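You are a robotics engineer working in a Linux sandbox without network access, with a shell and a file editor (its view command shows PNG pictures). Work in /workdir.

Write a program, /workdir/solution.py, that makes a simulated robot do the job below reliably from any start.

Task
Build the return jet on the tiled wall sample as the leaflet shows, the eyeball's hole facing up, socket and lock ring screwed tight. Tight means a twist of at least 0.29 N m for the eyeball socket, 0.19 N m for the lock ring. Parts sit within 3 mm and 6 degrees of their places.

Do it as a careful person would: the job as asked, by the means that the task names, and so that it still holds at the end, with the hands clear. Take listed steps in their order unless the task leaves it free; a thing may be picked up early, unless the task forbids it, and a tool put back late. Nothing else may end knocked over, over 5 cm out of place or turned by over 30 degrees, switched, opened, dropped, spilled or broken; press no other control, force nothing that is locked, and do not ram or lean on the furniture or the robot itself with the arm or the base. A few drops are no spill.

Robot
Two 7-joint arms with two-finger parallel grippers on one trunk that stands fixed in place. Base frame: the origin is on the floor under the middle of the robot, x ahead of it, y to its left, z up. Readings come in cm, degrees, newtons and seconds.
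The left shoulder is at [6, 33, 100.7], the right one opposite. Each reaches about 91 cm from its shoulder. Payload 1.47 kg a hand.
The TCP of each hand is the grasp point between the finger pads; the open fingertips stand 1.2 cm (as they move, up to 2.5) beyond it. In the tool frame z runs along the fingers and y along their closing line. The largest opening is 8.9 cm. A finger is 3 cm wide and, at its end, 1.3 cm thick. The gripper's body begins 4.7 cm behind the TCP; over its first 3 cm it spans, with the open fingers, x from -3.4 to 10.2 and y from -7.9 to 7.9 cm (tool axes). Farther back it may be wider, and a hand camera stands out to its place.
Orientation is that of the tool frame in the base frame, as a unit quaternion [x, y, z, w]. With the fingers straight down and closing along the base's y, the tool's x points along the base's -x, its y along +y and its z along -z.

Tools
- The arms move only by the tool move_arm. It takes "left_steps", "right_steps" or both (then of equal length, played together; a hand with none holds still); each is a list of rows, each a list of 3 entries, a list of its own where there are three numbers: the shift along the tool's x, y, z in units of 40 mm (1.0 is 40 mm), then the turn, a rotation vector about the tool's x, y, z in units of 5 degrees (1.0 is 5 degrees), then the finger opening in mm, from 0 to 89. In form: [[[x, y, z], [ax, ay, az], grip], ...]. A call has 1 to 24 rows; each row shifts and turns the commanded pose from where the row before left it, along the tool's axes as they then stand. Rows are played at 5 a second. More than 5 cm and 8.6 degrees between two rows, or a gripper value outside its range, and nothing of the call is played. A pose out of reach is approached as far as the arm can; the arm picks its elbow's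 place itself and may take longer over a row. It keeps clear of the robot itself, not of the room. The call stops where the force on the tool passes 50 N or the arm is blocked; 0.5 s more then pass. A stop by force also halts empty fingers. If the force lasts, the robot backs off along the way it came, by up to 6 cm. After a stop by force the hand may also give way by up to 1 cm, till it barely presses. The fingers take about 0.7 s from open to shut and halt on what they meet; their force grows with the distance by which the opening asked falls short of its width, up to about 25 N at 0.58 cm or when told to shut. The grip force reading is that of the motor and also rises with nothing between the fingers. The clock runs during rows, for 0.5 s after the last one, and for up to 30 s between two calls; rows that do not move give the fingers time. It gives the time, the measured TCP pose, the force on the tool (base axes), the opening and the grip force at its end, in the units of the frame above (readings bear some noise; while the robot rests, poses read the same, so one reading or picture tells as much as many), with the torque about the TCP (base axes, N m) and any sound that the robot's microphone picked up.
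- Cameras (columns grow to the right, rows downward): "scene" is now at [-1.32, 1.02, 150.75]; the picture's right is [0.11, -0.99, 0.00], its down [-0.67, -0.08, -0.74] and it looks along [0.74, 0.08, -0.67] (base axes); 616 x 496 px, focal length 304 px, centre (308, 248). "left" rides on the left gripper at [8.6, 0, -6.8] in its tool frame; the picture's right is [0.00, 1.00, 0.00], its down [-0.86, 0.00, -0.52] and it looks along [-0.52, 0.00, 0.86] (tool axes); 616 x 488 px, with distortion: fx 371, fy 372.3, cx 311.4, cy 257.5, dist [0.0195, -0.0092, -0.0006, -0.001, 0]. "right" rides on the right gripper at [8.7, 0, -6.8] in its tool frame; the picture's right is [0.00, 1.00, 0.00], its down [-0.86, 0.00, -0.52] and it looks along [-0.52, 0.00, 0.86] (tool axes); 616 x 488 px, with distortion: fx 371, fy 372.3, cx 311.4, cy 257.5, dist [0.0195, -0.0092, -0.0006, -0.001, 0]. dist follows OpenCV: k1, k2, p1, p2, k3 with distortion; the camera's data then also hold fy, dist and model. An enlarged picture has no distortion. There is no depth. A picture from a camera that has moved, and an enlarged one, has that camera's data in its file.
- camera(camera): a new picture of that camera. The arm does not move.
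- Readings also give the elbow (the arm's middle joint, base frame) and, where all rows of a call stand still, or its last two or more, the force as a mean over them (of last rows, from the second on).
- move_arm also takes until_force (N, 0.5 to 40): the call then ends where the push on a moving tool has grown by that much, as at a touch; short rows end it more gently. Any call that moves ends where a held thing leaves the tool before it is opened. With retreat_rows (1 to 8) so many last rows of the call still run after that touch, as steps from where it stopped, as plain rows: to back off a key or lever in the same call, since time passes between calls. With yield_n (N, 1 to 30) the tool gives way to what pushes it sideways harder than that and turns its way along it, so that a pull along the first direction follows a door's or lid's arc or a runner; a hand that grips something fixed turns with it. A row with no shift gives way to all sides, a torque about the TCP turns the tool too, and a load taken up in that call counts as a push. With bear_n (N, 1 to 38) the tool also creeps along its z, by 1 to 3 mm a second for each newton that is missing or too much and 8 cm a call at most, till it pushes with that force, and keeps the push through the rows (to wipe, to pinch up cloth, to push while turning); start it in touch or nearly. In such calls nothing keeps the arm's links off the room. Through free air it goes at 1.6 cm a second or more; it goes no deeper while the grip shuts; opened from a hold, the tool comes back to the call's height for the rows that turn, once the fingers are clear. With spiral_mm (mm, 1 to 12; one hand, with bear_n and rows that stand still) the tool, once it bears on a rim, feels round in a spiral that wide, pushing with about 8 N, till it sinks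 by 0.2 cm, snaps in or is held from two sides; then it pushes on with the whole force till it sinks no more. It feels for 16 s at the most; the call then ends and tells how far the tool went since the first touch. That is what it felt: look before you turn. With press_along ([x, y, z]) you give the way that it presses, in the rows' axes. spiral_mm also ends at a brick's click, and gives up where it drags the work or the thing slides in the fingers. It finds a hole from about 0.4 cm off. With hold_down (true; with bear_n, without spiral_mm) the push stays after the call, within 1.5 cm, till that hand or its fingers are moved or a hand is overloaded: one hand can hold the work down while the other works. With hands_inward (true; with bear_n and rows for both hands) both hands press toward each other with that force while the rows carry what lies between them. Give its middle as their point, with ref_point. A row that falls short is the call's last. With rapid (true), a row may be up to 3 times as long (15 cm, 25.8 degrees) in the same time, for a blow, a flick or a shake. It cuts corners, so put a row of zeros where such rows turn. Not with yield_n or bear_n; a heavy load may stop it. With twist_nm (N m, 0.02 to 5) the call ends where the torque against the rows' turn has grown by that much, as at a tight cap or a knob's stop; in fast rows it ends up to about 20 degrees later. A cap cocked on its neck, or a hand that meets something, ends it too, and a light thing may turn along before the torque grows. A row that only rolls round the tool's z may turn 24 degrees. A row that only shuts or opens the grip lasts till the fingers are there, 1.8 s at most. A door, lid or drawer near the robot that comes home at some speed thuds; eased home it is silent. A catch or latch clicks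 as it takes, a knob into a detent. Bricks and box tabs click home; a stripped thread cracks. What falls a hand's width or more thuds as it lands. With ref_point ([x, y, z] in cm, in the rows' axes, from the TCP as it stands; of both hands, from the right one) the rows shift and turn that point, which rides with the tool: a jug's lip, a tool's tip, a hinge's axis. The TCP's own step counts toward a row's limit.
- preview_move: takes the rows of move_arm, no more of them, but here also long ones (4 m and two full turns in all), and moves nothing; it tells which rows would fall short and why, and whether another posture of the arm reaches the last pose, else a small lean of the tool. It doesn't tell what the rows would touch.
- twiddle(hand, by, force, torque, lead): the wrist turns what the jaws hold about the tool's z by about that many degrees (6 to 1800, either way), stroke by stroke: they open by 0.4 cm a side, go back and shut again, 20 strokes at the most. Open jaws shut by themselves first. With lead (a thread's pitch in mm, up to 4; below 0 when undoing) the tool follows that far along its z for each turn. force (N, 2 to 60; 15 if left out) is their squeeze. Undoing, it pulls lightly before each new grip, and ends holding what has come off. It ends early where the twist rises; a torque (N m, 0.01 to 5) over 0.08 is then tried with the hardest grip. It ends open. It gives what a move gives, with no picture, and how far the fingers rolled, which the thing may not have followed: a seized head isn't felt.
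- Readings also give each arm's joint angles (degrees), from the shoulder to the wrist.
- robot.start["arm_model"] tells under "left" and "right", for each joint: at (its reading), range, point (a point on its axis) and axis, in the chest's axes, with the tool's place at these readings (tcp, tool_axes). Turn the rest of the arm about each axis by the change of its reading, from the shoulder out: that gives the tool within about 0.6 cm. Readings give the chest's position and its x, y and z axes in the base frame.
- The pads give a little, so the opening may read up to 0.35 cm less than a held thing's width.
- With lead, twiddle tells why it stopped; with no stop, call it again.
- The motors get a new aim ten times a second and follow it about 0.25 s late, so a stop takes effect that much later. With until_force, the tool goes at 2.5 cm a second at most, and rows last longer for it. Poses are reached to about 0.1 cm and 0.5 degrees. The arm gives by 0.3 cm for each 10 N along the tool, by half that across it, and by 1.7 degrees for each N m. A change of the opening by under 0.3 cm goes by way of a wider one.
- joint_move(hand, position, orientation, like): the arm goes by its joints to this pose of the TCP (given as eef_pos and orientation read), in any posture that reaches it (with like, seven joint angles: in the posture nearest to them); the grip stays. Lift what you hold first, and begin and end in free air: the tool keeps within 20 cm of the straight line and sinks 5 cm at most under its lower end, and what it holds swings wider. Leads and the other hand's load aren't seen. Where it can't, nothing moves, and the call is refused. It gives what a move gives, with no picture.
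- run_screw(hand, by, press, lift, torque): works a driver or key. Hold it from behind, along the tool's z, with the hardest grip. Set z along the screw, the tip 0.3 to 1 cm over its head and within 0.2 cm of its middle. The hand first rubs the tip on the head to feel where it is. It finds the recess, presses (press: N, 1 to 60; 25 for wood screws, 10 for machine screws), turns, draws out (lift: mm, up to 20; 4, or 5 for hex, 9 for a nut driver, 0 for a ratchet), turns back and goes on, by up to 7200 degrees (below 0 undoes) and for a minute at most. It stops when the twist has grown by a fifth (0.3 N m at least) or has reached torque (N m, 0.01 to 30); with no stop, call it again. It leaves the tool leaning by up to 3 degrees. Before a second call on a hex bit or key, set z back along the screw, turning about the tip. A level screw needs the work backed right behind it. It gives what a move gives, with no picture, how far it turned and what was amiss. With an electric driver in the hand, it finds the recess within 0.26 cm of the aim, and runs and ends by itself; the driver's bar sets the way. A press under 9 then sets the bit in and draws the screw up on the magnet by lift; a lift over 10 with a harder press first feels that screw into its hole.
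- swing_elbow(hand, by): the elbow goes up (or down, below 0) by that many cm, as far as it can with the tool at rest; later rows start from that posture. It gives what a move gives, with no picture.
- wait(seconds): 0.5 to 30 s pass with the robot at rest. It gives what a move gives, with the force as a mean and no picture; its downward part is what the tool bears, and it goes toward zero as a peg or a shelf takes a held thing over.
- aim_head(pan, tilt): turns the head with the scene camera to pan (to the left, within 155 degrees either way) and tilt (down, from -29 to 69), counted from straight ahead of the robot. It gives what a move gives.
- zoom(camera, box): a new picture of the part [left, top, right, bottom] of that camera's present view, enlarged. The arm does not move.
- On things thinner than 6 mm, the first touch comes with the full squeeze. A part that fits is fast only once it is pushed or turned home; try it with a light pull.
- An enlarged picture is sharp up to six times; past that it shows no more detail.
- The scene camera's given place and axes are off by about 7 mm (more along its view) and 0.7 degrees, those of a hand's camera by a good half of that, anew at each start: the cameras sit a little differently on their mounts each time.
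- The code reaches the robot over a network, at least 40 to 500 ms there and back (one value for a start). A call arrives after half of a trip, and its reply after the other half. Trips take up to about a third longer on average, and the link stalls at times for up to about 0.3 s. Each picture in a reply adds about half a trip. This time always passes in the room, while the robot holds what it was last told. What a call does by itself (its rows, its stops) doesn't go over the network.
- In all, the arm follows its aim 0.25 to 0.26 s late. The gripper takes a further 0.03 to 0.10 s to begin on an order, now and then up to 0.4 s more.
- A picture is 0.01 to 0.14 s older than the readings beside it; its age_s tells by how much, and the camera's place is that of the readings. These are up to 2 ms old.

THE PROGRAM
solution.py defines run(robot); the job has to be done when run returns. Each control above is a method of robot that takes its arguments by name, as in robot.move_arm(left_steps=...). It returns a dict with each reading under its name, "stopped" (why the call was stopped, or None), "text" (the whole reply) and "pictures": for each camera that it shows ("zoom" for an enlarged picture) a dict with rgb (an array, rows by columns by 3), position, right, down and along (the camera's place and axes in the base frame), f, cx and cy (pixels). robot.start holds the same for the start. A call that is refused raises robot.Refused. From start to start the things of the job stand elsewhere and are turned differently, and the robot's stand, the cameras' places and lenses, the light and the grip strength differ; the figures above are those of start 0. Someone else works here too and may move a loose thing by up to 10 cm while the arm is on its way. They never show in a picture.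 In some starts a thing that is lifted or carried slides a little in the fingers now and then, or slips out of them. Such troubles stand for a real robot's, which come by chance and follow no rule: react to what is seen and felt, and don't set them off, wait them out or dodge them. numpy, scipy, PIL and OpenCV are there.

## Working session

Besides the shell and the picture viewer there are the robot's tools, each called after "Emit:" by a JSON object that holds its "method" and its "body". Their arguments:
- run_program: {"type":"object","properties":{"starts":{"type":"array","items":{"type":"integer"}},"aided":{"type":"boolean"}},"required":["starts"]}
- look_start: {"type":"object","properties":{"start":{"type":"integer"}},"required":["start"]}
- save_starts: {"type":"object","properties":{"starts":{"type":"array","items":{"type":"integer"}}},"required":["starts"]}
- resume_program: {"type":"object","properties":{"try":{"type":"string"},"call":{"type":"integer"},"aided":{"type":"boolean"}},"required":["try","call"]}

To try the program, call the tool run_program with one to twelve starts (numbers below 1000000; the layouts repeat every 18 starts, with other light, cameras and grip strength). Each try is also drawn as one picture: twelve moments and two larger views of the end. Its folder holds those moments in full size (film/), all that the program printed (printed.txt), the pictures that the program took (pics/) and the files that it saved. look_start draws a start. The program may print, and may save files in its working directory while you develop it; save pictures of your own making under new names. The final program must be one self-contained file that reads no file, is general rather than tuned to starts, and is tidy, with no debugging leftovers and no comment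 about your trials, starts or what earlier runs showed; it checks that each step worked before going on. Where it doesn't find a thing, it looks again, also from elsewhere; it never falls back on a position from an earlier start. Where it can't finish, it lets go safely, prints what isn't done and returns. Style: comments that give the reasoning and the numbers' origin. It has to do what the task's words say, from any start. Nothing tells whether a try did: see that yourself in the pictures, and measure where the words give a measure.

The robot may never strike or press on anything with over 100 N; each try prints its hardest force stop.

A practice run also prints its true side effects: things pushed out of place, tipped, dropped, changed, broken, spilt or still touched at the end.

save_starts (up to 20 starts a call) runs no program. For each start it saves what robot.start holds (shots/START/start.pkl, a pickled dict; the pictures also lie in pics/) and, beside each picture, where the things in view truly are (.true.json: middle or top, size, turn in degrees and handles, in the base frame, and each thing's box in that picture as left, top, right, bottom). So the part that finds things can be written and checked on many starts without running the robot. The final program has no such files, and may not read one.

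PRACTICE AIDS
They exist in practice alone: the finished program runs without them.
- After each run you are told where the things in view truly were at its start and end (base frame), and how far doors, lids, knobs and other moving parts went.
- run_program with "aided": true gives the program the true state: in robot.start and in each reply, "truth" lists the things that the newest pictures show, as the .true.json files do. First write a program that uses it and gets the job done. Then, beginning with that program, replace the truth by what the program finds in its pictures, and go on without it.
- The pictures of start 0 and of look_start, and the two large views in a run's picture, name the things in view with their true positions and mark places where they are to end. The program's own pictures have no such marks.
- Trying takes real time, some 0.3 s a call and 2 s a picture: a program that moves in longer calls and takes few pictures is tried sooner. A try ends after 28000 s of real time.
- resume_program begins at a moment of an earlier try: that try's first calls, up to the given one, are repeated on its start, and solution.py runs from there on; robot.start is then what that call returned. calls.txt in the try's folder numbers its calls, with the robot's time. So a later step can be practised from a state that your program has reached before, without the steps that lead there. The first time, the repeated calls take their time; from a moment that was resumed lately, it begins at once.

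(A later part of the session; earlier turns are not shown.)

```bash
cd /workdir; sed -n 420,900p solution.py
```

```text
    return x[:6], x[6:], float(np.median(abs(misses(x))))


# ---------------------------------------------------------------- finding things by colour

def tones(rgb):
    """Logarithms of green, red / green and blue / green; the 6 damps the grain in the dark."""
    red, green, blue = np.moveaxis(np.log(np.asarray(rgb, np.float32) + 6), -1, 0)
    return np.stack([green, red - green, blue - green], axis=-1)


def wood_tones(view, percent):
    """The bench's tones, which give the light and the camera's colour cast.  It is the warmest thing that
    fills that much of the picture; its grain spans 0.1 of warmth, and white is 0.4 cooler."""
    all_tones = tones(view.smooth[::4, ::4]).reshape(-1, 3)
    warmth = all_tones[:, 1] - all_tones[:, 2]
    return np.median(all_tones[warmth > np.percentile(warmth, 100 - percent) - 0.12], axis=0)


def has_colour(colour, rgb, wood):
    """Against the wood, (red, blue) is about (-0.14, 0.25) for white, grey and black, (-0.43, 0.82)
    for the navy rings and (-0.6, 0.45) for the tiles; black is a third as bright as the wood."""
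    light, red, blue = np.moveaxis(tones(rgb) - wood, -1, 0)
    if colour == "wood":
        return (blue < 0.14) & (red > -0.1)
    if colour == "navy":
        return (blue > 0.5) & (blue + red > 0.15)
    if colour == "tiles":
        return (red < -0.35) & (blue > 0.2) & (blue + red < 0.15)
    darkest, brightest = {"black": (-9, -0.5), "grey": (-1.2, 0.3), "white": (-0.6, 9)}[colour]
    return (0.14 < blue) & (blue < 0.5) & (-0.35 < red) & (red < -0.04) & (darkest < light) & (light < brightest)


def bench_mask(view, wood):
    """The bench with all that is on it.  The floor beyond its edge is as dark as the gasket."""
    mask = cv2.erode(has_colour("wood", view.smooth, wood).astype(np.uint8), np.ones((7, 7), np.uint8))
    return cv2.fillConvexPoly(mask, cv2.convexHull(cv2.findNonZero(mask)), 1) if mask.any() else mask


def spots(view, shape, wood, level, jet, jet_radius):
    """Up to four patches of the part's colour and size on the bench, best first: (pixel, whether wood is round it).
    The circle round the point jet is left out, since what is there may have the same colour."""
    radius = shape.radius * view.scale(view.at_level(view.centre, level))
    span = np.arange(-int(1.4 * radius), int(1.4 * radius) + 1)
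    distance = np.hypot(*np.meshgrid(span, span)) / radius
    disc, around = distance < 1, (distance > 1.1) & (distance < 1.4)
    counted = np.ones(view.rgb.shape[:2], np.float32)
    cv2.circle(counted, tuple(int(c) for c in view.project(jet)), int(jet_radius * view.scale(jet)), 0, -1)

    def share(colour, area):
        kernel = area / area.sum()
        return (cv2.filter2D(has_colour(colour, view.smooth, wood) * counted, -1, kernel)
                / np.maximum(cv2.filter2D(counted, -1, kernel), 0.6))

    score = (share(shape.colour, disc) - share(shape.colour, around)) * bench_mask(view, wood)
    wooden, found = share("wood", around), []
    while len(found) < 4 and score.max() > 0.22:
        row, column = np.unravel_index(score.argmax(), score.shape)
        cv2.circle(score, (int(column), int(row)), int(2 * radius), 0, -1)
        if view.sees(view.at_level((column, row), level)[None])[0]:
            found.append(((column, row), wooden[row, column] > 0.3))
    return found


def tile_patch(view):
    """The middle of the tiles; their 19.2 cm square gives the distance.  None if they are not seen."""
    # The median takes out the blue lettering on the sample's front; the closing bridges the grout.
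    mask = cv2.medianBlur(has_colour("tiles", view.rgb, wood_tones(view, 5)).astype(np.uint8), 5)
    mask = cv2.morphologyEx(mask, cv2.MORPH_CLOSE, np.ones((5, 5), np.uint8))
    patches = cv2.findContours(mask, cv2.RETR_EXTERNAL, cv2.CHAIN_APPROX_SIMPLE)[0]
    for patch in sorted(patches, key=cv2.contourArea, reverse=True)[:2]:
        corners = np.array([view.at_level(pixel, view.eye[2] - 70)[:2] for pixel in patch[:, 0]], np.float32)
        middle, sides, _ = cv2.minAreaRect(corners)
        if cv2.contourArea(patch) > 600 and min(sides) > 0.8 * max(sides):
            return view.eye + (np.array([*middle, view.eye[2] - 70]) - view.eye) * 19.2 / np.mean(sides)
    return None


def line_bearing(view, centre, inner, outer, fold):
    """Bearing of the straight lines on a level ring round centre: fold 2 if parallel, 4 if a grid."""
    x, y = np.meshgrid(*[np.arange(-outer, outer, 0.08)] * 2)
    points = centre + np.stack([x, y, 0 * x], axis=-1)
    along_y, along_x = np.gradient(view.sample(view.project(points))[..., 0])
    use = (np.hypot(x, y) >= inner) & (np.hypot(x, y) < outer) & view.sees(points.reshape(-1, 3)).reshape(x.shape)
    slopes = (along_x + 1j * along_y)[use]
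    return float(np.degrees(np.angle(np.sum(abs(slopes) ** 2 * np.exp(1j * fold * np.angle(slopes))))) / fold + 90)


# ---------------------------------------------------------------- one arm with its camera

DOWN = np.diag([-1.0, 1.0, -1.0])       # fingers straight down, closing along the base's y
WIDEST = 8.9
PLAIN = (0, 25, 0, 95, 0, 60, 0)        # joint angles with the elbow up, which keeps it off the walls


class Arm:
    """Moves are straight lines.  An attitude is a roll (0: the camera points away from the
    shoulder) and a lean (a rotation vector); keeping the roll inside ROLLS keeps the last
    joint, which stops at 175 degrees, from swinging the elbow out."""

    ROLLS = 160

    def __init__(self, robot, name):
        self.robot, self.name, self.reply = robot, name, robot.start
        self.side = 1 if name == "left" else -1
        self.shoulder = np.add(robot.start["chest position"], robot.start["arm_model"][name]["point"][0])
        self.home = self.shoulder + [40, 0, 5]      # parked clear of the bench and the other arm
        self.opening = WIDEST
        self.failed = []                            # (TCP, tool) that the arm did not get to
        self.mount = np.zeros(6)                    # see View
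        self.wood = None                            # the bench's tones in this camera
        self.lens = robot.start["pictures"][name]
        camera = View(self.lens)
        self.camera = (camera.eye - self.tcp) @ self.tool, self.tool.T @ camera.axes

    @property
    def tcp(self):
        return np.array(self.reply[self.name + "_eef_pos"], float)

    @property
    def tool(self):
        return Rotation.from_quat(self.reply[self.name + "_orientation"]).as_matrix()

    @property
    def gap(self):
        return self.reply[self.name + "_finger_gap"]

    @property
    def roll(self):
        return self.angles(self.tcp, self.tool)[0]

    @property
    def joints(self):
        return self.reply[self.name + "_joint angles"]

    @property
    def twisted(self):
        """In the plain posture the upper arm's and forearm's rolls are near 0 and the wrist is bent down."""
        return abs(self.joints[2]) > 70 or abs(self.joints[4]) > 100 or self.joints[5] < 0

    def call(self, control, **arguments):
        try:
            self.reply = getattr(self.robot, control)(**arguments)
        except self.robot.Refused as refusal:
            raise Trouble(f"{control} is refused: {refusal}") from refusal
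        return self.reply["stopped"]

    def attitude(self, point, roll, lean=(0, 0, 0)):
        return rot(lean) @ rot(UP * (bearing(point - self.shoulder) + 180 - roll)) @ DOWN

    def angles(self, point, tool):
        lean = swing(-UP, tool[:, 2])
        return wrap(bearing(point - self.shoulder) - bearing((rot(-lean) @ tool)[:, 0])), lean

    def pitched(self, point, roll, pitch):
        """The attitude leant about the closing line; a pitch over 0 raises the camera's side."""
        return self.attitude(point, roll, pitch * heading(bearing(point - self.shoulder) - roll - 90))

    def wrist(self, tcp, tool):
        """From the arm model: the wrist lies 24.7 behind the TCP and 7.6 toward the shoulder."""
        back = self.shoulder - tcp
        return tcp - 24.7 * tool[:, 2] + 7.6 * unit(back - tool[:, 2] * (back @ tool[:, 2]))

    def reaches(self, tcp, tool):
        """The stretched arm spans 64.9 from shoulder to wrist, of which 1 is kept in reserve."""
        return (np.linalg.norm(self.wrist(tcp, tool) - self.shoulder) < 63.9
                and abs(self.angles(tcp, tool)[0]) <= self.ROLLS
                and not any(apart(tcp, p) < 6 and np.linalg.norm(rotvec(tool.T @ a)) < 18 for p, a in self.failed))

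    def play(self, poses, **options):
        """Go through the (tcp, tool) poses, one row each.  Returns why it stopped, or None."""
        poses = [(self.tcp, self.tool), *poses]
        rows = [[((q - p) @ a / 4).tolist(), (rotvec(a.T @ b) / 5).tolist(), 10 * self.opening]
                for (p, a), (q, b) in zip(poses, poses[1:])]
        for first in range(0, len(rows), 24):
            if self.call("move_arm", **{self.name + "_steps": rows[first:first + 24]}, **options):
                break
        return self.reply["stopped"]

    def line(self, tcp, tool, step):
        """Poses on the way from here to there, at most step cm and 8 degrees apart."""
        start = self.tcp
        (roll, lean), (new_roll, new_lean) = self.angles(start, self.tool), self.angles(tcp, tool)
        joint = -self.side * self.joints[6]
        roll = joint + wrap(roll - joint)
        turn = (abs(new_roll - roll) + np.linalg.norm(new_lean - lean)
                + 2 * abs(wrap(bearing(tcp - self.shoulder) - bearing(start - self.shoulder))))
        count = int(max(np.linalg.norm(tcp - start) / step, turn / 8)) + 1
        shares = np.arange(1, count + 1) / count
        points = start + np.outer(shares, tcp - start)
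        return [(p, self.attitude(p, roll + s * (new_roll - roll), lean + s * (new_lean - lean)))
                for p, s in zip(points, shares)]

    def go(self, tcp, tool=None, step=4.0, within=0.6, wary=False):
        """A move through free air; a wary one is slow and ends at a touch of 8 N.
        The joints stick by about 1 mm, so a fine move is repeated."""
        tool = self.tool if tool is None else tool
        for _ in range(4):
            stopped = self.play(self.line(tcp, tool, step), **({"until_force": 8} if wary else {}))
            miss, turn = np.linalg.norm(self.tcp - tcp), np.linalg.norm(rotvec(self.tool.T @ tool))
            if stopped or miss < within and turn < 0.4 + 3 * within:
                break
        short = not stopped and (miss > within + 0.5 or turn > 5)
        if (short or "blocked" in (stopped or "")) and angle(tool[:, 2], -UP) > 15:
            self.failed.append((tcp, tool))
        if short:
            raise Short(f"the {self.name} hand does not get to {np.round(tcp, 1)}")
        if stopped:
            raise Trouble("a move " + stopped.split(";")[0])

    def feel(self, tcp, force=3.0, step=0.25):
        """Move slowly toward tcp until something is touched.  Returns whether it was."""
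        return bool(self.play(self.line(tcp, self.tool, step), until_force=force))

    def grip(self, opening):
        self.opening = opening
        self.play([(self.tcp, self.tool)])

    def pose_at(self, joints):
        """(TCP, tool) at these joint angles, by the arm model."""
        model = self.robot.start["arm_model"][self.name]
        tcp, tool = np.array(model["tcp"]), np.transpose(model["tool_axes"])
        for to, at, point, axis in reversed(list(zip(joints, model["at"], model["point"], model["axis"]))):
            turn = rot(np.multiply(axis, to - at))
            tcp, tool = point + turn @ (tcp - point), turn @ tool
        return tcp + self.robot.start["chest position"], tool

    def by_joints(self, tcp, tool, like):
        self.call("joint_move", hand=self.name, position=tcp.tolist(),
                  orientation=Rotation.from_matrix(tool).as_quat().tolist(), like=[float(a) for a in like])

    def raise_elbow(self):
        """Moves with a leant hand can leave the elbow out to the side, where it would meet the wall.
        With an upright hand it keeps within 6 of the upright plane through shoulder and wrist."""
        outward = self.side * heading(bearing(self.wrist(self.tcp, self.tool) - self.shoulder) + 90)
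        if (self.reply[self.name + "_elbow"] - self.shoulder) @ outward > 7:
            self.call("swing_elbow", hand=self.name, by=15)

    def look(self, point=None, radius=None):
        """The camera's whole view without distortion, or the part within radius of point, enlarged."""
        size = np.array(self.lens["rgb"].shape[1::-1])
        corner, span = np.zeros(2), size
        if point is not None:
            place, axes = self.camera
            q = ((point - self.tcp) @ self.tool - place) @ axes
            depth = max(q[2], 5.0)
            span = size * np.clip(2 * radius * self.lens["f"] / depth / size[1], 1 / 6, 1)
            pixel = self.lens["f"] * q[:2] / depth + [self.lens["cx"], self.lens["cy"]]
            corner = np.clip(pixel - span / 2, 0, size - span)
        reply = self.robot.zoom(camera=self.name, box=[int(c) for c in (*corner, *(corner + span))])
        return View(reply["pictures"]["zoom"], self.mount, (self.tcp, self.tool, self.gap))


# ---------------------------------------------------------------- the job

# Levels over the floor of the fitting's recess, measured in pictures and by touch.
BENCH, RAILS, TILES, RIM = -4.3, -2.6, -0.3, 0.7

# seat: the level of the part's foot when fitted; lands: its level where it meets its thread.
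# band: the height over the foot at which it is gripped; bite: how far past that the fingertips go.
# match: the least share of its outline that must be seen; other things reach 0.1 less at most.
# lead: the thread's pitch in mm.  twists: N m to tighten with, the first about half as much
# again as is asked; the later ones, still over it, are for pads that slip.
Step = namedtuple("Step", "shape seat lands band bite match lead twists")
STEPS = (Step(GASKET, 0.0, 0.0, 0.16, 0.42, 0.48, 0, ()),
         Step(FACE_RING, 0.37, 0.37, 0.35, 0.3, 0.6, 0, ()),
         Step(SOCKET, -0.9, -0.2, 2.85, 0.35, 0.62, 2.5, (0.45, 0.38, 0.33)),
         Step(EYEBALL, 2.22, 2.22, 1.45, 0.5, 0.72, 0, ()),
         Step(LOCK_RING, 2.63, 3.1, 0.7, 0.4, 0.6, 2.0, (0.34, 0.28, 0.23)))
BALL, LOCK = STEPS[3:]
ROUNDS = 16     # of looking and acting, for one part; without trouble it takes two to four


def hand_points(opening):
    """Points on the fingertips and on the rest of the hand in tool axes, from the gripper's data."""
    def box(xs, ys, zs):
        spans = [np.linspace(a, b, int(abs(b - a) / 1.2) + 2) for a, b in (xs, ys, zs)]
        points = np.stack(np.meshgrid(*spans), axis=-1).reshape(-1, 3)
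        return np.vstack([points, points * [1, -1, 1]])

    tip, inner = tip_depth(opening), opening / 2
    fingers = box((-1.5, 1.5), (inner, inner + 1.3), (tip - 2.5, tip))
    links = box((-1.5, 1.5), (inner, inner + 3.4), (-4.7, tip - 2.5))
    body = box((-3.4, 10.2), (0, 7.9), (-7.7, -4.7))
    flange = box((-5, 5), (0, 5), (-12, -10))
    return fingers, np.vstack([links, body, flange])


def opening_for(step):
    return min(2 * step.shape.radius + 1.4, WIDEST)


def headroom(step, pose):
    """How far the fingertips rise from their grip to the top of the part."""
    return step.shape.highest(pose) - (pose.foot + pose.axis * step.band)[2] + step.bite


class Job:
    """Each round looks at where the part really is and then does what that calls for, so a part
    that was moved, slid or fell is dealt with like any other."""

    def __init__(self, robot):
        self.robot = robot
        self.arms = [Arm(robot, "right"), Arm(robot, "left")]
        self.arm = self.arms[0]     # the one at work; the other is parked
        self.foot = None            # of the fitting
        self.square = 0.0           # bearing of the sample's edges
        self.rest = None            # middle of the gasket's rest and bearing of its rails
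        self.places = {}            # shape: pose, of the loose parts as last seen
        self.fitted = {}            # shape: level, of the parts that are in place
        self.held = None            # pose in tool axes of the part in the hand
        self.twist = 0              # N m that the part in question has been tightened with
        self.misses = []            # where the part in question was expected and not seen

    # ------------------------------------------------------------ getting about

    def solids(self, but=None):
        """The fitting and what is in it, as (shape, pose)."""
        return [(shape, Pose(self.foot + UP * level, UP))
                for shape, level in {FITTING: 0.0, **self.fitted}.items() if shape is not but]

    def off_sample(self, points):
        """How far the points lie outside the 20.8 cm square of the sample, seen from above."""
        return abs((points - self.foot) @ rot(UP * self.square))[..., :2].max(axis=-1) - 10.4

    def room(self, tcp, tool, step, pose):
        """The least distance from the open hand to the things round the part.
        The fingertips may come down to whatever the part lies on."""
        fingers, rest = (points @ tool.T + tcp for points in hand_points(opening_for(step)))
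        points = np.vstack([fingers, rest, self.arm.wrist(tcp, tool) - 7 * np.eye(3)])
        floor = self.foot[2]
        # Each thing is its outline from above, as distances outside it, and its top.
        things = [(self.foot[0] - 19 - points[:, 0], floor + BENCH), (self.off_sample(points), floor + TILES)]
        for shape, place in [*self.solids(), *self.places.items()]:
            if shape is not step.shape:
                radius = shape.radius if abs(place.axis[2]) > 0.9 else np.hypot(shape.radius, shape.height / 2)
                things.append((np.hypot(*(points - shape.middle(place)).T[:2]) - radius, shape.highest(place)))
        if self.rest is not None:
            things.append((np.hypot(*(points - self.rest[0]).T[:2]) - 7.1, floor + RAILS))
        gaps = [np.maximum(aside, points[:, 2] - top)[len(fingers) * (top < step.shape.lowest(pose) + 0.3):].min()
                for aside, top in things]
        # The leaflet stands behind the sample and the parts, at times closely, and leans back.
        leaflet = max(self.foot[0] + 16, pose.foot[0] + step.shape.radius + 2.5) + (points[:, 2] - floor - BENCH) / 4
        # The bench ends at a wall some 57 to the right of the sample.
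        return min(*gaps, (leaflet - points[:, 0]).min(), points[:, 1].min() - self.foot[1] + 54)

    def travel(self, tcp, tool):
        """Take the hand there over the top of everything, turning it well in front of the leaflet."""
        arm = self.arm
        if apart(arm.tcp, tcp) > 3 or np.linalg.norm(rotvec(arm.tool.T @ tool)) > 15:
            # The jet stands 5.1 high; a leant hand's farthest corner hangs lower than its fingers.
            lean = np.radians(max(angle(-UP, arm.tool[:, 2]), angle(-UP, tool[:, 2])))
            high = self.foot[2] + 6.5 + max(2.5, 12.9 * np.sin(lean) - 4.7 * np.cos(lean))
            start, goal = (arm.tcp, arm.tool), (tcp, tool)
            for end, limit in ((start, np.inf), (start, 3), (goal, 3), (goal, np.inf)):
                point = np.array([min(end[0][0], self.foot[0] + limit), end[0][1], max(end[0][2], high)])
                attitude = arm.attitude(point, *arm.angles(*end))
                if np.linalg.norm(point - arm.tcp) > 1 or np.linalg.norm(rotvec(arm.tool.T @ attitude)) > 15:
                    # Rising from the edge of its reach, the arm may fall a little short.
                    with suppress(Short if end is start else ()):
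                        arm.go(point, attitude, within=1.2)
                arm.raise_elbow()
        arm.go(tcp, tool, step=2.0)

    def park(self):
        self.travel(self.arm.home, self.arm.attitude(self.arm.home, 0))

    def straighten(self):
        """A hand leant far can leave the arm twisted, so that straight moves fall short or swing the
        elbow into the wall.  The joints turn back with the least swing of the hand where the upper
        arm stands upright and the wrist is straight, which is high over the bench."""
        arm = self.arm
        if not arm.twisted:
            return
        with suppress(Short):
            self.travel(*arm.pose_at([12, -10, 0, 136, 0, 2, 0]))
        with suppress(Trouble):
            arm.call("swing_elbow", hand=arm.name, by=15)
        # In four stages, as one long move may be refused with a part in the hand.
        for joints in np.linspace(arm.joints, [12, -10, 0, 136, 0, 25, 0], 5)[1:]:
            tcp, tool = arm.pose_at(joints)
            arm.by_joints(np.array([*tcp[:2], max(tcp[2], self.foot[2] + 15)]), tool, joints)

    def use(self, arm):
        if arm is not self.arm:
            self.park()
            self.arm = arm

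    def use_for(self, point):
        """Change hands if the point lies well over on the other hand's side."""
        if point[1] * self.arm.side < -7:
            self.use(next(arm for arm in self.arms if arm is not self.arm))

    # ------------------------------------------------------------ finding the fitting

    def likely_places(self):
        """Where the fitting may be: where it was, then wherever the head camera sees the tiles."""
        if self.foot is not None:
            yield self.foot
            self.park()
        for pan, tilt in ((0, 45), (25, 45), (-25, 45), (0, 25), (0, 65)):
            self.robot.aim_head(pan=pan, tilt=tilt)
            tiles = tile_patch(View(self.robot.camera(camera="scene")["pictures"]["scene"]))
            if tiles is not None:
                yield tiles - UP * TILES

    def find_fitting(self):
        arm, measured = self.arm, any(either.mount.any() for either in self.arms)
        for place in self.likely_places():
            tcp = place + UP * 18
            (arm.go if self.foot is None else self.travel)(tcp, arm.pitched(tcp, 0, 20))
            view = arm.look(place, 12)
            # The head camera's height is good to about 3 cm; twice that is searched.
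            levels = [self.foot[2]] if measured else place[2] + np.arange(-6.3, 6.4, 0.7)
            guesses = [Pose(np.array([*place[:2], z]), UP) for z in levels]
            found = fit(view, FITTING, guesses, 10, upright=arm.mount.any())
            if found.match > (0.35 if arm.mount.any() else 0.55):
                self.foot = found.pose.foot
                self.square = line_bearing(view, self.foot + UP * TILES, 5.8, 9, 4)
                return
            # A dropped ring can cover most of it; the rest is enough to see that it has not moved.
            if arm.mount.any() and found.match > 0.18 and apart(found.pose.foot, self.foot) < 0.4:
                return
        raise Trouble("the wall fitting is not to be seen")

    def calibrate(self):
        """Work out how this hand's camera sits, from the empty fitting seen four ways and touched."""
        arm, sightings = self.arm, []

        def sight(shifts, slack):
            view = arm.look(self.foot, 6.5)
            guesses = [Pose(self.foot + shift, UP) for shift in product(shifts, shifts, (-0.6, 0, 0.6))]
            found = fit(view, FITTING, guesses, slack)
            if found.match < 0.5:
                raise Trouble("the wall fitting is not where it was")
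            sightings.append(sighting(view, found.pose))

        for height, roll, pitch in ((13, 0, 25), (9, -100, 0), (9, 80, 0)):
            self.travel(self.foot + UP * height, arm.pitched(self.foot, roll, pitch))
            sight((-1, 0, 1), 0.9)      # a camera not yet calibrated may be 1.5 cm off
        arm.mount, self.foot, _ = calibrate(sightings, self.foot, felt=False)
        arm.go(self.foot + UP * 5, arm.attitude(self.foot, 0))
        arm.go(self.foot + UP * 3.2, within=0.15, wary=True)
        sight((0,), 0.6)
        # The open fingertips just span the fitting's rim.
        if not arm.feel(self.foot + UP * 1.0, step=0.12):
            raise Trouble("the rim of the wall fitting is not felt")
        felt = np.array([*self.foot[:2], arm.tcp[2] - tip_depth(arm.gap) - RIM])
        arm.mount, self.foot, error = calibrate(sightings, felt, felt=True)
        if error > 0.06:
            arm.mount = np.zeros(6)
            raise Trouble("the views of the wall fitting do not agree")

    def sight_fitting(self, view, part):
        """Bring the fitting's place up to date from a view in which the (shape, pose) part covers some of it."""
        others = [*self.solids(but=FITTING), part]
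        found = fit(view, FITTING, [Pose(self.foot, UP)], 0.6, others, upright=True)
        # The rim's three edges are 0.25 apart, and the outline may have settled one or two of them off.
        for _ in range(2):
            if found.match < 0.8:
                starts = [self.foot, *(found.pose.foot + 0.25 * heading(way) for way in range(0, 360, 30))]
                found = max(found, *(refine(view, FITTING, Pose(foot, UP), others, foot[2]) for foot in starts),
                            key=lambda f: f.match)
        if found.match < 0.4:
            raise Trouble("the wall fitting is not where it was")
        self.foot = found.pose.foot

    # ------------------------------------------------------------ finding the parts

    def supports(self, step, point):
        """The heights at which the part's lowest point may lie there."""
        if apart(point, self.foot) < 4.5:
            levels = step.lands, 1.2
        elif self.off_sample(point) < 1:
            levels = (TILES, BENCH) if self.off_sample(point) > -1.5 else (TILES,)
        else:
            levels = (BENCH, RAILS) if step.shape is GASKET else (BENCH,)
        return [self.foot[2] + level for level in levels]

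    def recognise(self, step, view, axis, guesses, slack):
        """The part's pose in the view, or None; guesses(axis) are the poses to try with an axis.
```

```bash
cd /workdir; sed -n 900,1200p solution.py
```

```text
        """The part's pose in the view, or None; guesses(axis) are the poses to try with an axis.

        The likely axis is tried first, then upside down, then all round if the match is not good yet.
        A less likely way has to do clearly better.
        """
        shape, solids, best = step.shape, self.solids(), Fit(None)
        coloured = has_colour(shape.colour, view.smooth, self.arm.wood)

        def possible(found):
            middle = shape.middle(found.pose)
            # Seen edge-on, a flat ring is a mere line and would match any straight edge.
            if shape in (GASKET, FACE_RING) and abs(angle(view.eye - middle, found.pose.axis) - 90) < 20:
                return False
            # It lies on the bench or the tiles, or at most on another loose part or on top of the jet.
            off = self.off_sample(middle)
            low, high = TILES if off < -2 else BENCH, 5.5 if off < shape.radius else BENCH + 3
            columns, rows = view.skin(shape, found.pose, solids).astype(int).T
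            return (found.match >= step.match and coloured[rows, columns].sum() > 2 + len(rows) / 2
                    and low - 1.2 < shape.lowest(found.pose) - self.foot[2] < high)

        for axes in ([axis], [-axis], [axis, -axis, *leanings(axis, 12, 30, 53, 77, 100, 125, 150, 168)]):
            if len(axes) == 1 or best.match < step.match + 0.15:
                poses = [guess for way in axes for guess in guesses(way)]
                found = fits(view, shape, poses, slack, solids, coloured=coloured)
                found = max(filter(possible, found), key=lambda f: f.merit, default=best)
                if found.merit > 1.1 * best.merit:
                    best = found
        pose = best.pose
        if pose is None:
            return None
        # The gasket and the eyeball are alike at both ends.
        if shape in (GASKET, EYEBALL) and pose.axis[2] < 0:
            pose = shape.posed(shape.middle(pose), -pose.axis)
        # Away from the fitting, a part that is close to lying flat does, which fixes its place better.
        # Seen along its axis, a thin ring changes too little with its tilt to tell 8 degrees from none.
        close = 8 if shape is GASKET and angle(view.eye - pose.foot, UP) < 25 else 4
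        if angle(pose.axis, UP) < close and apart(pose.foot, self.foot) > 4.5:
            for z in self.supports(step, pose.foot):
                if abs(pose.foot[2] - z) < 0.5:
                    return refine(view, shape, Pose(view.at_level(view.project(pose.foot), z), UP), solids, z).pose
        return pose

    def note(self, shape, pose, view):
        """Keep the part's place.  A gasket at the level of the rails shows them through its hole."""
        self.places[shape] = pose
        if shape is GASKET and abs(pose.foot[2] - self.foot[2] - RAILS) < 0.01:
            self.rest = pose.foot, line_bearing(view, pose.foot, 0, 2.2, 2)

    def identify(self, step, wide, pixel):
        """Enlarge the view round that pixel and see whether the part is there, upright or not."""
        shape = step.shape
        levels = self.supports(step, wide.at_level(pixel, self.foot[2] + shape.height / 2))
        under = [(wide.at_level(pixel, z + shape.height / 2), z) for z in levels]
        view = self.arm.look(under[-1][0], shape.radius + 3)
        pose = self.recognise(step, view, UP, lambda axis: [shape.resting(xy, axis, z) for xy, z in under], 3.0)
        if pose is None or sum(apart(miss, pose.foot) < 1 for miss in self.misses) > 1:
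            return False
        self.note(shape, pose, view)
        return True

    def survey(self, point, steps):
        """Look straight down on the bench round the point and note where those parts are.
        The fingers cover the near third of the view, so the hand stands back from the point."""
        self.use_for(point)
        arm = self.arm
        tcp = np.array([point[0] - 7, point[1], self.foot[2] + 24])
        self.travel(tcp, arm.pitched(tcp, 0, 33))
        wide = arm.look()
        arm.wood = wood_tones(wide, 15)
        for step in steps:
            level = self.foot[2] + BENCH + step.shape.height / 2
            # The fitting's mouth is as black as the gasket; later, the jet has all the other colours.
            found = spots(wide, step.shape, arm.wood, level, self.foot, 4.9 if FACE_RING in self.fitted else 2.6)
            # The leaflet's drawings have neither wood nor tiles round them.
            pixels = [pixel for pixel, on_wood in found
                      if on_wood or self.off_sample(wide.at_level(pixel, self.foot[2])) < 2]
            # What has dropped into the fitting does not stand out by its colour.
            if apart(point, self.foot) < 12:
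                pixels.append(wide.project(self.foot + UP * (step.lands + step.shape.height / 2)))
            any(self.identify(step, wide, pixel) for pixel in pixels)

    def search(self, step, near):
        """Survey the bench from one place after another, beginning near that point.  If the part has
        twice not been where it seemed, something there may look like it, so the order is turned round."""
        here = self.foot + np.clip(near - self.foot, [-4, -28, 0], [10, 28, 0])
        grid = [self.foot + [x, y, 0] for x in (-4, 10) for y in (-28, -14, 0, 14, 28)]
        points = [here, *sorted(grid, key=lambda p: apart(p, here))]
        for point in points[::-1] if len(self.misses) > 1 else points:
            self.survey(point, [step])
            if step.shape in self.places:
                return
        raise Lost(f"the {step.shape.name} is not to be seen")

    # ------------------------------------------------------------ taking a part

    def on_rails(self, pose):
        return self.rest is not None and np.linalg.norm(pose.foot - self.rest[0]) < 1.2

    def grip_at(self, step, pose, tool):
        """The TCP that puts the pads on the part's band.  A leant finger has one corner lower,
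        so it takes the part nearer to that corner, which may come right down to the support."""
        sine = abs(tool[2, 0])
        aside = max(1.5 - 0.18 / max(sine, 1e-6), 0) * np.sign(tool[2, 0]) * tool[:, 0]
        tip = pose.foot + pose.axis * step.band + tool[:, 2] * step.bite + aside
        if not self.on_rails(pose):
            tip[2] = max(tip[2], step.shape.lowest(pose) + 1.5 * sine)
        return tip - tool[:, 2] * tip_depth(2 * step.shape.radius)

    def choose_grip(self, step, pose):
        """(TCP, tool, room) of the grip that has room round the hand and is most nearly along the part's axis."""
        arm, grips = self.arm, []
        for roll, pitch in product([arm.roll, *range(-150, 151, 10)], range(0, 71, 10)):
            tool = arm.pitched(pose.foot, roll, pitch)
            closing = tool[:, 1] - pose.axis * (tool[:, 1] @ pose.axis)
            # The gasket overhangs its rails at the sides only.
            if angle(tool[:, 1], closing) > 8 or self.on_rails(pose) and abs(tool[:, 1] @ heading(self.rest[1])) > 0.2:
                continue
            tool = rot(swing(tool[:, 1], closing)) @ tool
            tcp = self.grip_at(step, pose, tool)
            if arm.reaches(tcp, tool):
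                room = self.room(tcp, tool, step, pose)
                skew = angle(-tool[:, 2], UP if step.shape is EYEBALL else pose.axis)
                # A skew grip may need a second one, so it is worth a few mm of room to avoid it.
                cost = skew + 10 * (skew > 3) + 0.02 * (abs(roll - arm.roll) + abs(roll)) - 40 * min(room, 1.2)
                grips.append((cost, tcp, tool, room))
        if not grips:
            raise Lost(f"the {step.shape.name} is out of reach")
        return min(grips, key=lambda grip: grip[0])[1:]

    def approach(self, step):
        """Hover over the part with open fingers and see exactly where it is."""
        shape = step.shape
        if shape not in self.places:
            self.search(step, self.arm.tcp)
        self.use_for(self.places[shape].foot)
        self.straighten()
        arm, pose = self.arm, self.places.pop(shape)
        tcp, tool, _ = self.choose_grip(step, pose)
        arm.opening = opening_for(step)
        self.travel(tcp + UP * (headroom(step, pose) + 3), tool)
        middle = shape.middle(pose)
        view = arm.look(middle, 7 if apart(middle, self.foot) < 3 else shape.radius + 2)
        expected, pose = pose, self.recognise(step, view, pose.axis, lambda axis: [shape.posed(middle, axis)], 1.5)
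        if pose is None:
            self.misses.append(expected.foot)
            raise Trouble(f"the {shape.name} is not where it was")
        self.note(shape, pose, view)
        if apart(shape.middle(pose), self.foot) < 3:
            self.sight_fitting(view, (shape, pose))
        return pose

    def reach_round(self, step, pose, tcp, tool):
        """Bring the open fingers down either side of the part."""
        arm, clear = self.arm, headroom(step, pose)
        self.travel(tcp + UP * (clear + 3), tool)
        arm.go(tcp + UP * (clear + 0.4), tool, within=0.1, wary=True)
        if arm.feel(tcp) and arm.tcp[2] > tcp[2] + 0.3:
            raise Trouble(f"a finger comes down on something at the {step.shape.name}")

    def grasp(self, step, pose):
        arm = self.arm
        arm.grip(0)
        del self.places[step.shape]
        if not self.has_width_of(step):
            raise Trouble(f"the fingers close to {arm.gap} cm on the {step.shape.name}")
        self.held = Pose((pose.foot - arm.tcp) @ arm.tool, pose.axis @ arm.tool)
        self.misses.clear()

    def has_width_of(self, step):
        """The pads give by up to 0.35 cm, and the flutes are about 0.1 deep."""
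        return -0.5 < self.arm.gap - 2 * step.shape.radius < 0.3

    def lift(self, step, by):
        """Raise the held part.  If it is caught it is let go, or it would take the sample along."""
        pose = self.carried()
        try:
            self.arm.go(self.arm.tcp + UP * by, wary=True)
        except Trouble:
            self.let_go(step, pose)
            raise

    def pick(self, step, pose):
        tcp, tool, room = self.choose_grip(step, pose)
        if room < -0.5:
            raise Trouble(f"there is no room to take the {step.shape.name}")
        self.reach_round(step, pose, tcp, tool)
        self.grasp(step, pose)
        self.lift(step, max(self.foot[2] + RIM + 1 - step.shape.lowest(pose), 2.5))
        self.see_held(step)

    # ------------------------------------------------------------ carrying and placing

    def carried(self):
        return Pose(self.arm.tcp + self.arm.tool @ self.held.foot, self.arm.tool @ self.held.axis)

    def see_held(self, step, view=None):
        """Measure how the part sits in the fingers now.  It can slide, and swivel between the pads."""
        arm, shape, last = self.arm, step.shape, self.carried()
        view = view or arm.look(shape.middle(last), shape.radius + 2)
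        found = fit(view, shape, [last], 1.0, self.solids())
        if found.match < step.match + 0.15:
            swivelled = [shape.posed(shape.middle(last) + arm.tool[:, 2] * out, rot(arm.tool[:, 1] * by) @ last.axis)
                         for by in range(-45, 46, 9) for out in (0, 0.6)]
            found = max(found, fit(view, shape, swivelled, 1.5, self.solids()), key=lambda f: f.match)
        if found.match < step.match - 0.1:
            raise Trouble(f"the {shape.name} is not seen in the hand")
        self.held = Pose((found.pose.foot - arm.tcp) @ arm.tool, found.pose.axis @ arm.tool)

    def holding(self, step, level, roll):
        """(TCP, tool) that hold the part upright over the fitting with its foot at that level.
        The eyeball goes in whichever way it is held and is set upright afterwards."""
        tool = self.arm.attitude(self.foot, roll)
        if step.shape is not EYEBALL:
            tool = tool @ rot(swing(self.held.axis, -UP))
        return self.foot + UP * (level + step.shape.height / 2) - tool @ step.shape.middle(self.held), tool

    def carry(self, step, point):
        """Take the part over that point.  It stays low, so that it would not fall far, and rises
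        only to pass the fitting, 9.5 cm from whose axis the fingers and any part are clear of it."""
        arm, shape = self.arm, step.shape
        middle = shape.middle(self.carried())
        out = (middle - self.foot) * [1, 1, 0]
        gate = self.foot + unit(out) * min(np.linalg.norm(out), 9.5)
        top = max(solid.highest(pose) for solid, pose in self.solids())
        high = middle[2] + max(top + 1.3 - shape.lowest(self.carried()), 0)
        for xy, z in ((gate, middle[2]), (gate, high), (point, high)):
            target = np.array([*xy[:2], z])
            if np.linalg.norm(target - shape.middle(self.carried())) > 0.5:
                tool = arm.attitude(target, *arm.angles(arm.tcp, arm.tool))
                arm.go(target - tool @ shape.middle(self.held), tool, step=1.5)

    def let_go(self, step, pose):
        self.arm.grip(opening_for(step))
        self.held, self.places[step.shape] = None, pose

    def set_down(self, step):
        """Put the part on a corner of the tiles, as near to upright as the hand can turn it, to take it
        again more squarely.  If it would topple and roll away, it is laid on its side instead."""
        arm, shape, ways = self.arm, step.shape, []
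        corners = [self.foot + 9.5 * heading(self.square + 45 + 90 * k) + UP * TILES for k in range(4)]
        corners = sorted(corners, key=lambda corner: apart(corner, arm.shoulder))[:2]
        self.carry(step, corners[0])
        self.see_held(step)
        # At this slant its middle is over the edge of its foot; 5 degrees are kept in hand.
        steepest = np.degrees(np.arctan2(shape.section[1, 0], shape.height / 2)) - 5
        for (rank, corner), roll, pitch in product(enumerate(corners), range(-150, 151, 15), range(-70, 71, 5)):
            tool = arm.pitched(corner, roll, pitch)
            axis = tool @ self.held.axis
            cost = slant = angle(axis, UP)
            if slant < steepest:
                # Let go at a slant, the part tips over its lowest edge; it is to land on the spot.
                tipping = shape.radius * (1 - axis[2]) + shape.height / 2 * np.hypot(*axis[:2])
                pose, end = shape.resting(corner + unit(axis * [1, 1, 0]) * tipping, axis, corner[2]), Pose(corner, UP)
            else:
                pose = end = shape.resting(corner, axis, corner[2])
                cost = 90 + abs(slant - 90)
            cost += 5 * rank + 0.12 * abs(roll - arm.roll)
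            ways.append((cost, pose.foot - tool @ self.held.foot, tool, pose, end))
        for _, tcp, tool, pose, end in sorted(ways, key=lambda way: way[0]):
            if (self.off_sample(pose.foot + unit(pose.axis * [1, 1, 0]) * shape.radius * pose.axis[2]) < -0.3
                    and arm.reaches(tcp, tool) and self.room(tcp, tool, step, pose) > 0.8):
                self.travel(tcp + UP * 2.5, tool)
                arm.feel(tcp - UP * 0.8)
                self.let_go(step, end)
                return
        raise Trouble(f"there is no room to put the {shape.name} down")

    def roll_to_insert(self, step):
        """A roll at which the hand can hold the part upright on its seat, or None.  A part to be
        screwed has to be along the wrist's axis, and the wrist is wound back for one long turn."""
        if step.lead:
            return -150 if angle(self.held.axis, -UP) < 3.5 else None
        level = max(step.lands, RIM) + 0.5
        for roll in sorted([self.arm.roll, *range(-150, 151, 15)], key=lambda r: abs(r - self.arm.roll)):
            tcp, tool = self.holding(step, level, roll)
            if self.arm.reaches(tcp, tool) and self.room(tcp, tool, step, Pose(self.foot + UP * level, UP)) > -0.1:
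                return roll
        return None

    def lower(self, step, touch, roll):
        """Bring the lined-up part down till it touches.  Returns whether it may be let go."""
        arm, shape, before = self.arm, step.shape, self.held
        arm.go(*self.holding(step, touch + 0.8, roll), within=0.07, wary=True)
        self.see_held(step)
        slid = np.linalg.norm(shape.middle(self.held) - shape.middle(before))
        if slid > 0.2 or angle(self.held.axis, before.axis) > 3:
            # A part that has slid down into its place is better left there than pulled out again.
            foot = self.carried().foot
            return apart(foot, self.foot) < 0.35 and foot[2] < self.foot[2] + touch + 0.4
        arm.feel(self.holding(step, step.lands - 0.5, roll)[0], force=4, step=0.15)
        if step.lead:
            if self.carried().foot[2] > self.foot[2] + step.lands + 0.25:
                return False
            self.start_thread()
        return True

    def insert(self, step):
        """Line the part up over its seat by sight, lower it and let go.  Failing that, it stays in the hand."""
        arm, shape = self.arm, step.shape
        self.carry(step, self.foot)
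        for _ in range(6):
```

```bash
cd /workdir; sed -n 1200,1475p solution.py; cat dev/fake.py
```

```text
        for _ in range(6):
            roll = self.roll_to_insert(step)
            if roll is None:
                return
            # The fingers round a wide ring meet the fitting's rim first; the ring drops the rest of the way.
            tcp, tool = self.holding(step, 0, roll)
            touch = max(step.lands, self.foot[2] + RIM - tcp[2] - (hand_points(arm.gap)[0] @ tool[2]).min())
            arm.go(*self.holding(step, touch + 3, roll), step=1.5, within=0.15)
            view = arm.look(self.foot + UP * (touch + 2), 7)
            self.see_held(step, view)
            self.sight_fitting(view, (shape, self.carried()))
            tcp, tool = self.holding(step, touch + 3, roll)
            if apart(tcp, arm.tcp) > 0.4 or np.linalg.norm(rotvec(arm.tool.T @ tool)) > 3:
                continue
            arm.go(tcp, tool, within=0.07)
            if self.lower(step, touch, roll):
                self.let_go(step, shape.posed(self.foot + UP * (step.lands + shape.height / 2), self.carried().axis))
                return
            self.lift(step, 2.2)

    def nudge(self, pose):
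        """Push a ring that hangs on the rim to the middle, with an open finger level with the rim."""
        arm, inward = self.arm, unit((self.foot - pose.foot) * [1, 1, 0])
        roll = (bearing(self.foot - arm.shoulder) - bearing(inward)) % 180 - 90
        tcp = np.array([*pose.foot[:2], self.foot[2] + RIM + 0.15 + tip_depth(WIDEST)])
        self.travel(tcp + UP * 3, arm.attitude(self.foot, roll))
        arm.feel(tcp)
        # Past the middle by the recess's play of 0.1, so that it is sure to drop in.
        end = self.foot + inward * (arm.gap / 2 - GASKET.radius + 0.12)
        arm.feel(np.array([*end[:2], arm.tcp[2]]), force=4, step=0.1)

    def press_gasket(self):
        """Whether the fingertips feel it lying flat; black in a dark recess is not seen well enough.
        With an edge on the recess's chamfer it feels 0.3 or more higher, and is rubbed round to drop in."""
        arm, gap = self.arm, 4.4        # puts the fingertips on the ring and 0.5 clear of the recess's wall
        tcp = self.foot + UP * (GASKET.height + tip_depth(gap))
        arm.grip(gap)
        arm.go(tcp + UP * 1.0, arm.attitude(tcp, arm.roll), within=0.1, wary=True)
        arm.feel(tcp - UP * 0.3, step=0.1)
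        arm.play([(arm.tcp, arm.tool)] * 6, bear_n=4)
        flat = abs(arm.tcp[2] - tcp[2]) < 0.2
        if not flat:
            arm.play([(arm.tcp + 0.3 * np.sin(np.pi * k / 24) ** 0.5 * heading(22 * k), arm.tool)
                      for k in range(1, 24)], bear_n=4)
        arm.go(arm.tcp + UP * 2, step=0.5)
        return flat

    def wipe_upright(self, step, pose):
        """Roll the eyeball in its socket by stroking its top with the fingertips.  Once its flat
        lies against them it turns no farther, so the stroke may be a little too long."""
        arm, gap = self.arm, 1.0
        pose = EYEBALL.posed(self.foot + UP * (step.seat + EYEBALL.height / 2), pose.axis)
        middle = EYEBALL.middle(pose)
        stroke = min(np.radians(angle(pose.axis, UP)) * EYEBALL.radius + 0.3, 1.4) * unit(pose.axis * [-1, -1, 0])
        tcp = np.array([*(middle - stroke / 2)[:2], EYEBALL.highest(pose) + tip_depth(gap)])
        arm.grip(gap)
        self.travel(tcp + UP * 1.0, arm.attitude(tcp, arm.roll))
        if not arm.feel(tcp - UP * 0.6, step=0.1):
            raise Trouble("the eyeball is not felt")
        arm.play(arm.line(arm.tcp + stroke, arm.tool, 0.07), bear_n=3)
        arm.go(arm.tcp + UP * 1.5, step=0.5)
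        self.places[EYEBALL] = EYEBALL.posed(middle, UP)

    # ------------------------------------------------------------ screwing

    def start_thread(self):
        """Turn the held part 300 degrees clockwise about its own axis while bearing on it lightly."""
        arm, turns = self.arm, [rot(-UP * by) for by in np.linspace(0, 150, 20)[1:]]
        for _ in range(2):
            foot = self.carried().foot
            if arm.play([(foot + turn @ (arm.tcp - foot), turn @ arm.tool) for turn in turns], bear_n=5, twist_nm=0.2):
                break

    def twiddle(self, step, by, torque):
        """Returns whether the torque was reached, and how far the fingers rolled."""
        arm = self.arm
        stopped = arm.call("twiddle", hand=arm.name, by=by, force=12, torque=torque, lead=step.lead)
        arm.opening = min(arm.gap, WIDEST)
        return "torque asked" in (stopped or ""), abs(arm.reply["fingers rolled"])

    def straddle(self, step, level, roll):
        """Bring the open fingers round a part that stands on its thread at that level."""
        pose, tool = Pose(self.foot + UP * level, UP), self.arm.attitude(self.foot, roll)
        tcp = self.grip_at(step, pose, tool)
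        self.reach_round(step, pose, tcp, tool)
        self.arm.go(tcp, tool, within=0.07)
        return pose

    def unscrew(self, step, by):
        self.arm.call("twiddle", hand=self.arm.name, by=-by, force=12, torque=0.7, lead=-step.lead)
        self.arm.grip(opening_for(step))
        self.arm.go(self.arm.tcp + UP * 5, wary=True)

    def screw(self, step, pose):
        """Run the part down its thread and tighten it.  Returns the twist that it holds, or 0 if not tight yet."""
        level = pose.foot[2] - self.foot[2]
        caught = level < step.lands - 0.07
        pose = self.straddle(step, level, -60 if caught else -150)
        if not caught:
            self.grasp(step, pose)
            self.start_thread()
            self.let_go(step, pose)
            return 0
        self.places[step.shape] = Pose(self.foot + UP * step.seat, UP)
        # A passing rub can end a run, so it goes on till a further one gets nowhere.
        due, turned, rolled = max(level - step.seat, 0) * 3600 / step.lead, 0, np.inf
        while rolled > 25:
            reached, rolled = self.twiddle(step, max(due - turned, 0) + 200, 0.1)
            turned += rolled
            if not reached or turned > due + 400:
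                return 0
        if turned < due - 400:
            # It binds over a turn short of its seat.  Forcing it would spoil the thread.
            self.unscrew(step, (step.lands - level) * 3600 / step.lead + turned + 200)
            raise Trouble(f"the {step.shape.name} is cross-threaded")
        # The last 30 degrees take up the twist.  It is tight when it twice takes the torque
        # without turning.  Short strokes, since slipping pads would drag the loose sample round.
        for torque in step.twists:
            firm = 0
            for _ in range(4):
                reached, rolled = self.twiddle(step, 50, torque)
                if not reached:
                    break
                firm += rolled < 8
                if firm == 2:
                    return torque
        return 0

    # ------------------------------------------------------------ the whole

    def recover(self, step):
        """After trouble: open an empty hand, and make sure of the fitting's place."""
        if not self.has_width_of(step):
            self.held = None
        if self.held is None:
            self.arm.grip(max(opening_for(step), min(self.arm.gap, WIDEST)))
            self.places.pop(step.shape, None)
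        here = self.arm.tcp
        self.straighten()
        self.find_fitting()
        if self.held is None:
            self.search(step, here)

    def advance(self, step, pose):
        """Do what the pose of the loose part calls for.  Returns whether it is in place."""
        shape = step.shape
        middle = shape.middle(pose) - self.foot
        off, level, tilt = np.hypot(*middle[:2]), middle[2] - shape.height / 2, angle(pose.axis, UP)
        if shape is GASKET and off < 0.35 and level < RIM:
            return self.press_gasket()
        # A tilted eyeball is placed less exactly, but it cannot rest near its cup without being in it.
        seated = max(off / 0.25, abs(level - step.seat) / 0.2) < (3 if shape is EYEBALL else 1)
        if seated and tilt < 3 and (self.twist or not step.lead):
            return True
        if seated and shape is EYEBALL:
            self.wipe_upright(step, pose)
        elif step.lead and off < 0.25 and tilt < 3.5 and level < step.lands + 0.2:
            self.twist = self.screw(step, pose)
        elif shape in (GASKET, FACE_RING) and off < 1.5 and tilt < 20:
            self.nudge(pose)
        else:
            self.pick(step, pose)
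        return False

    def install(self, step):
        shape, troubled, offered, self.twist = step.shape, False, False, 0
        for _ in range(ROUNDS):
            try:
                if troubled:
                    self.recover(step)
                    troubled = False
                # A part that fell or was taken off again may have shifted a loose one under it.
                if offered and self.held is None and apart(self.places[shape].foot, self.foot) > 7.5:
                    offered = False
                    for below, above in zip(STEPS, STEPS[1:]):
                        if above is step and not below.lead:
                            self.refit(below)
                if self.held is None and self.advance(step, self.approach(step)):
                    del self.places[shape]
                    self.fitted[shape] = step.seat
                    print(f"The {shape.name} is in place" + (f" and holds {self.twist} N m." if step.lead else "."))
                    return
                if self.held is not None and self.roll_to_insert(step) is not None:
                    offered = True
                    self.insert(step)
                if self.held is not None:
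                    self.set_down(step)
            except Trouble as trouble:
                print(f"Looking again: {trouble}.")
                troubled = True
        raise Lost(f"the {shape.name} would not go in")

    def refit(self, step):
        """Look at a fitted part again and do what it needs."""
        self.places[step.shape] = Pose(self.foot + UP * self.fitted.pop(step.shape), UP)
        self.install(step)

    def eyeball_tilt(self):
        """How far it leans under the lock ring.  If it matches no small tilt, it leans a lot."""
        view = self.arm.look(self.foot + UP * 4, 4)
        guesses = [EYEBALL.posed(self.foot + UP * (BALL.seat + EYEBALL.height / 2), axis)
                   for axis in (UP, *leanings(UP, 8, 16, 24))]
        found = fit(view, EYEBALL, guesses, 0.3, self.solids(but=EYEBALL))
        return angle(found.pose.axis, UP) if found.match > BALL.match - 0.15 else 90

    def free_eyeball(self):
        """Slacken the lock ring by half a turn, set the eyeball upright, and tighten again."""
        self.straddle(LOCK, LOCK.seat, 60)
        self.unscrew(LOCK, 180)
        self.fitted[LOCK_RING] += LOCK.lead / 20
        self.refit(BALL)
        self.refit(LOCK)

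    def check_eyeball(self):
        """The lock ring can roll it.  Of the 6 degrees allowed, 2 are kept for the error of the look."""
        for tries_left in (2, 1, 0):
            tilt = self.eyeball_tilt()
            if tilt < 4:
                print(f"The eyeball's hole faces up, {tilt:.1f} degrees off.")
                return
            if tries_left:
                print("Slackening the lock ring: the eyeball has rolled.")
                self.free_eyeball()
        raise Lost("the eyeball's hole does not stay up")

    def prepare(self, arm):
        """Calibrate this hand's camera and look for the parts on its side."""
        for _ in range(4):
            try:
                self.use(arm)
                self.find_fitting()
                self.straighten()
                self.calibrate()
                self.survey(self.foot + [0, 22 * arm.side, 0], [s for s in STEPS if s.shape not in self.places])
                return
            except Trouble as trouble:
                print(f"Looking again: {trouble}.")
        raise Lost(f"the {arm.name} hand cannot make out the wall fitting")

    def build(self):
        for arm in self.arms:
            arm.go(np.array([*arm.tcp[:2], max(arm.tcp[2], arm.home[2] + 2)]))
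            with suppress(Trouble):     # if refused, the arm is straightened later, where it needs it
                arm.by_joints(arm.home, arm.attitude(arm.home, 0), PLAIN)
        for arm in self.arms:
            self.prepare(arm)
        for step in STEPS:
            self.install(step)
        self.check_eyeball()
        self.park()

    def give_up(self, step):
        """Put down what is held, open the hand and take it clear."""
        arm = self.arm
        if self.held is not None:
            with suppress(Trouble):
                self.set_down(step)
        if self.held is not None:
            with suppress(Trouble):
                arm.feel(arm.tcp - UP * 15)
        with suppress(Trouble):
            arm.grip(WIDEST)
            if self.foot is not None:
                self.park()


def run(robot):
    job = Job(robot)
    try:
        job.build()
    except (Trouble, Lost) as trouble:
        undone = list(dropwhile(lambda step: step.shape in job.fitted, STEPS))
        job.give_up((undone or STEPS)[0])
        print(f"Giving up: {trouble}.")
        for step in undone:
            print(f"Not done: the {step.shape.name}.")
from off import *
for _f in ('p4_arm.py','p5_job.py'): exec(open('/workdir/dev/'+_f).read())
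class R:
    Refused=KeyError
    start=pickle.load(open('/workdir/shots/0/start.pkl','rb'))
def job(n,arm):
    j=Job(R()); j.foot=np.array([65.5,0,78.3]); j.square=0; j.fitted={s.shape:s.seat for s in STEPS[:n]}; j.arm=j.arms[arm]; return j
def remount(run,nums):
    foot=np.array([65.5,0,78.3]); S=[]
    for n in nums:
        v=load('/workdir/runs/%s/pics/%s_zoom.png'%(run,n))
        f=fit(v,FITTING,[Pose(foot+s,UP) for s in product((-1,0,1),(-1,0,1),(-.6,0,.6))],0.9); S.append(sighting(v,f.pose))
    return calibrate(S,foot,True)
```

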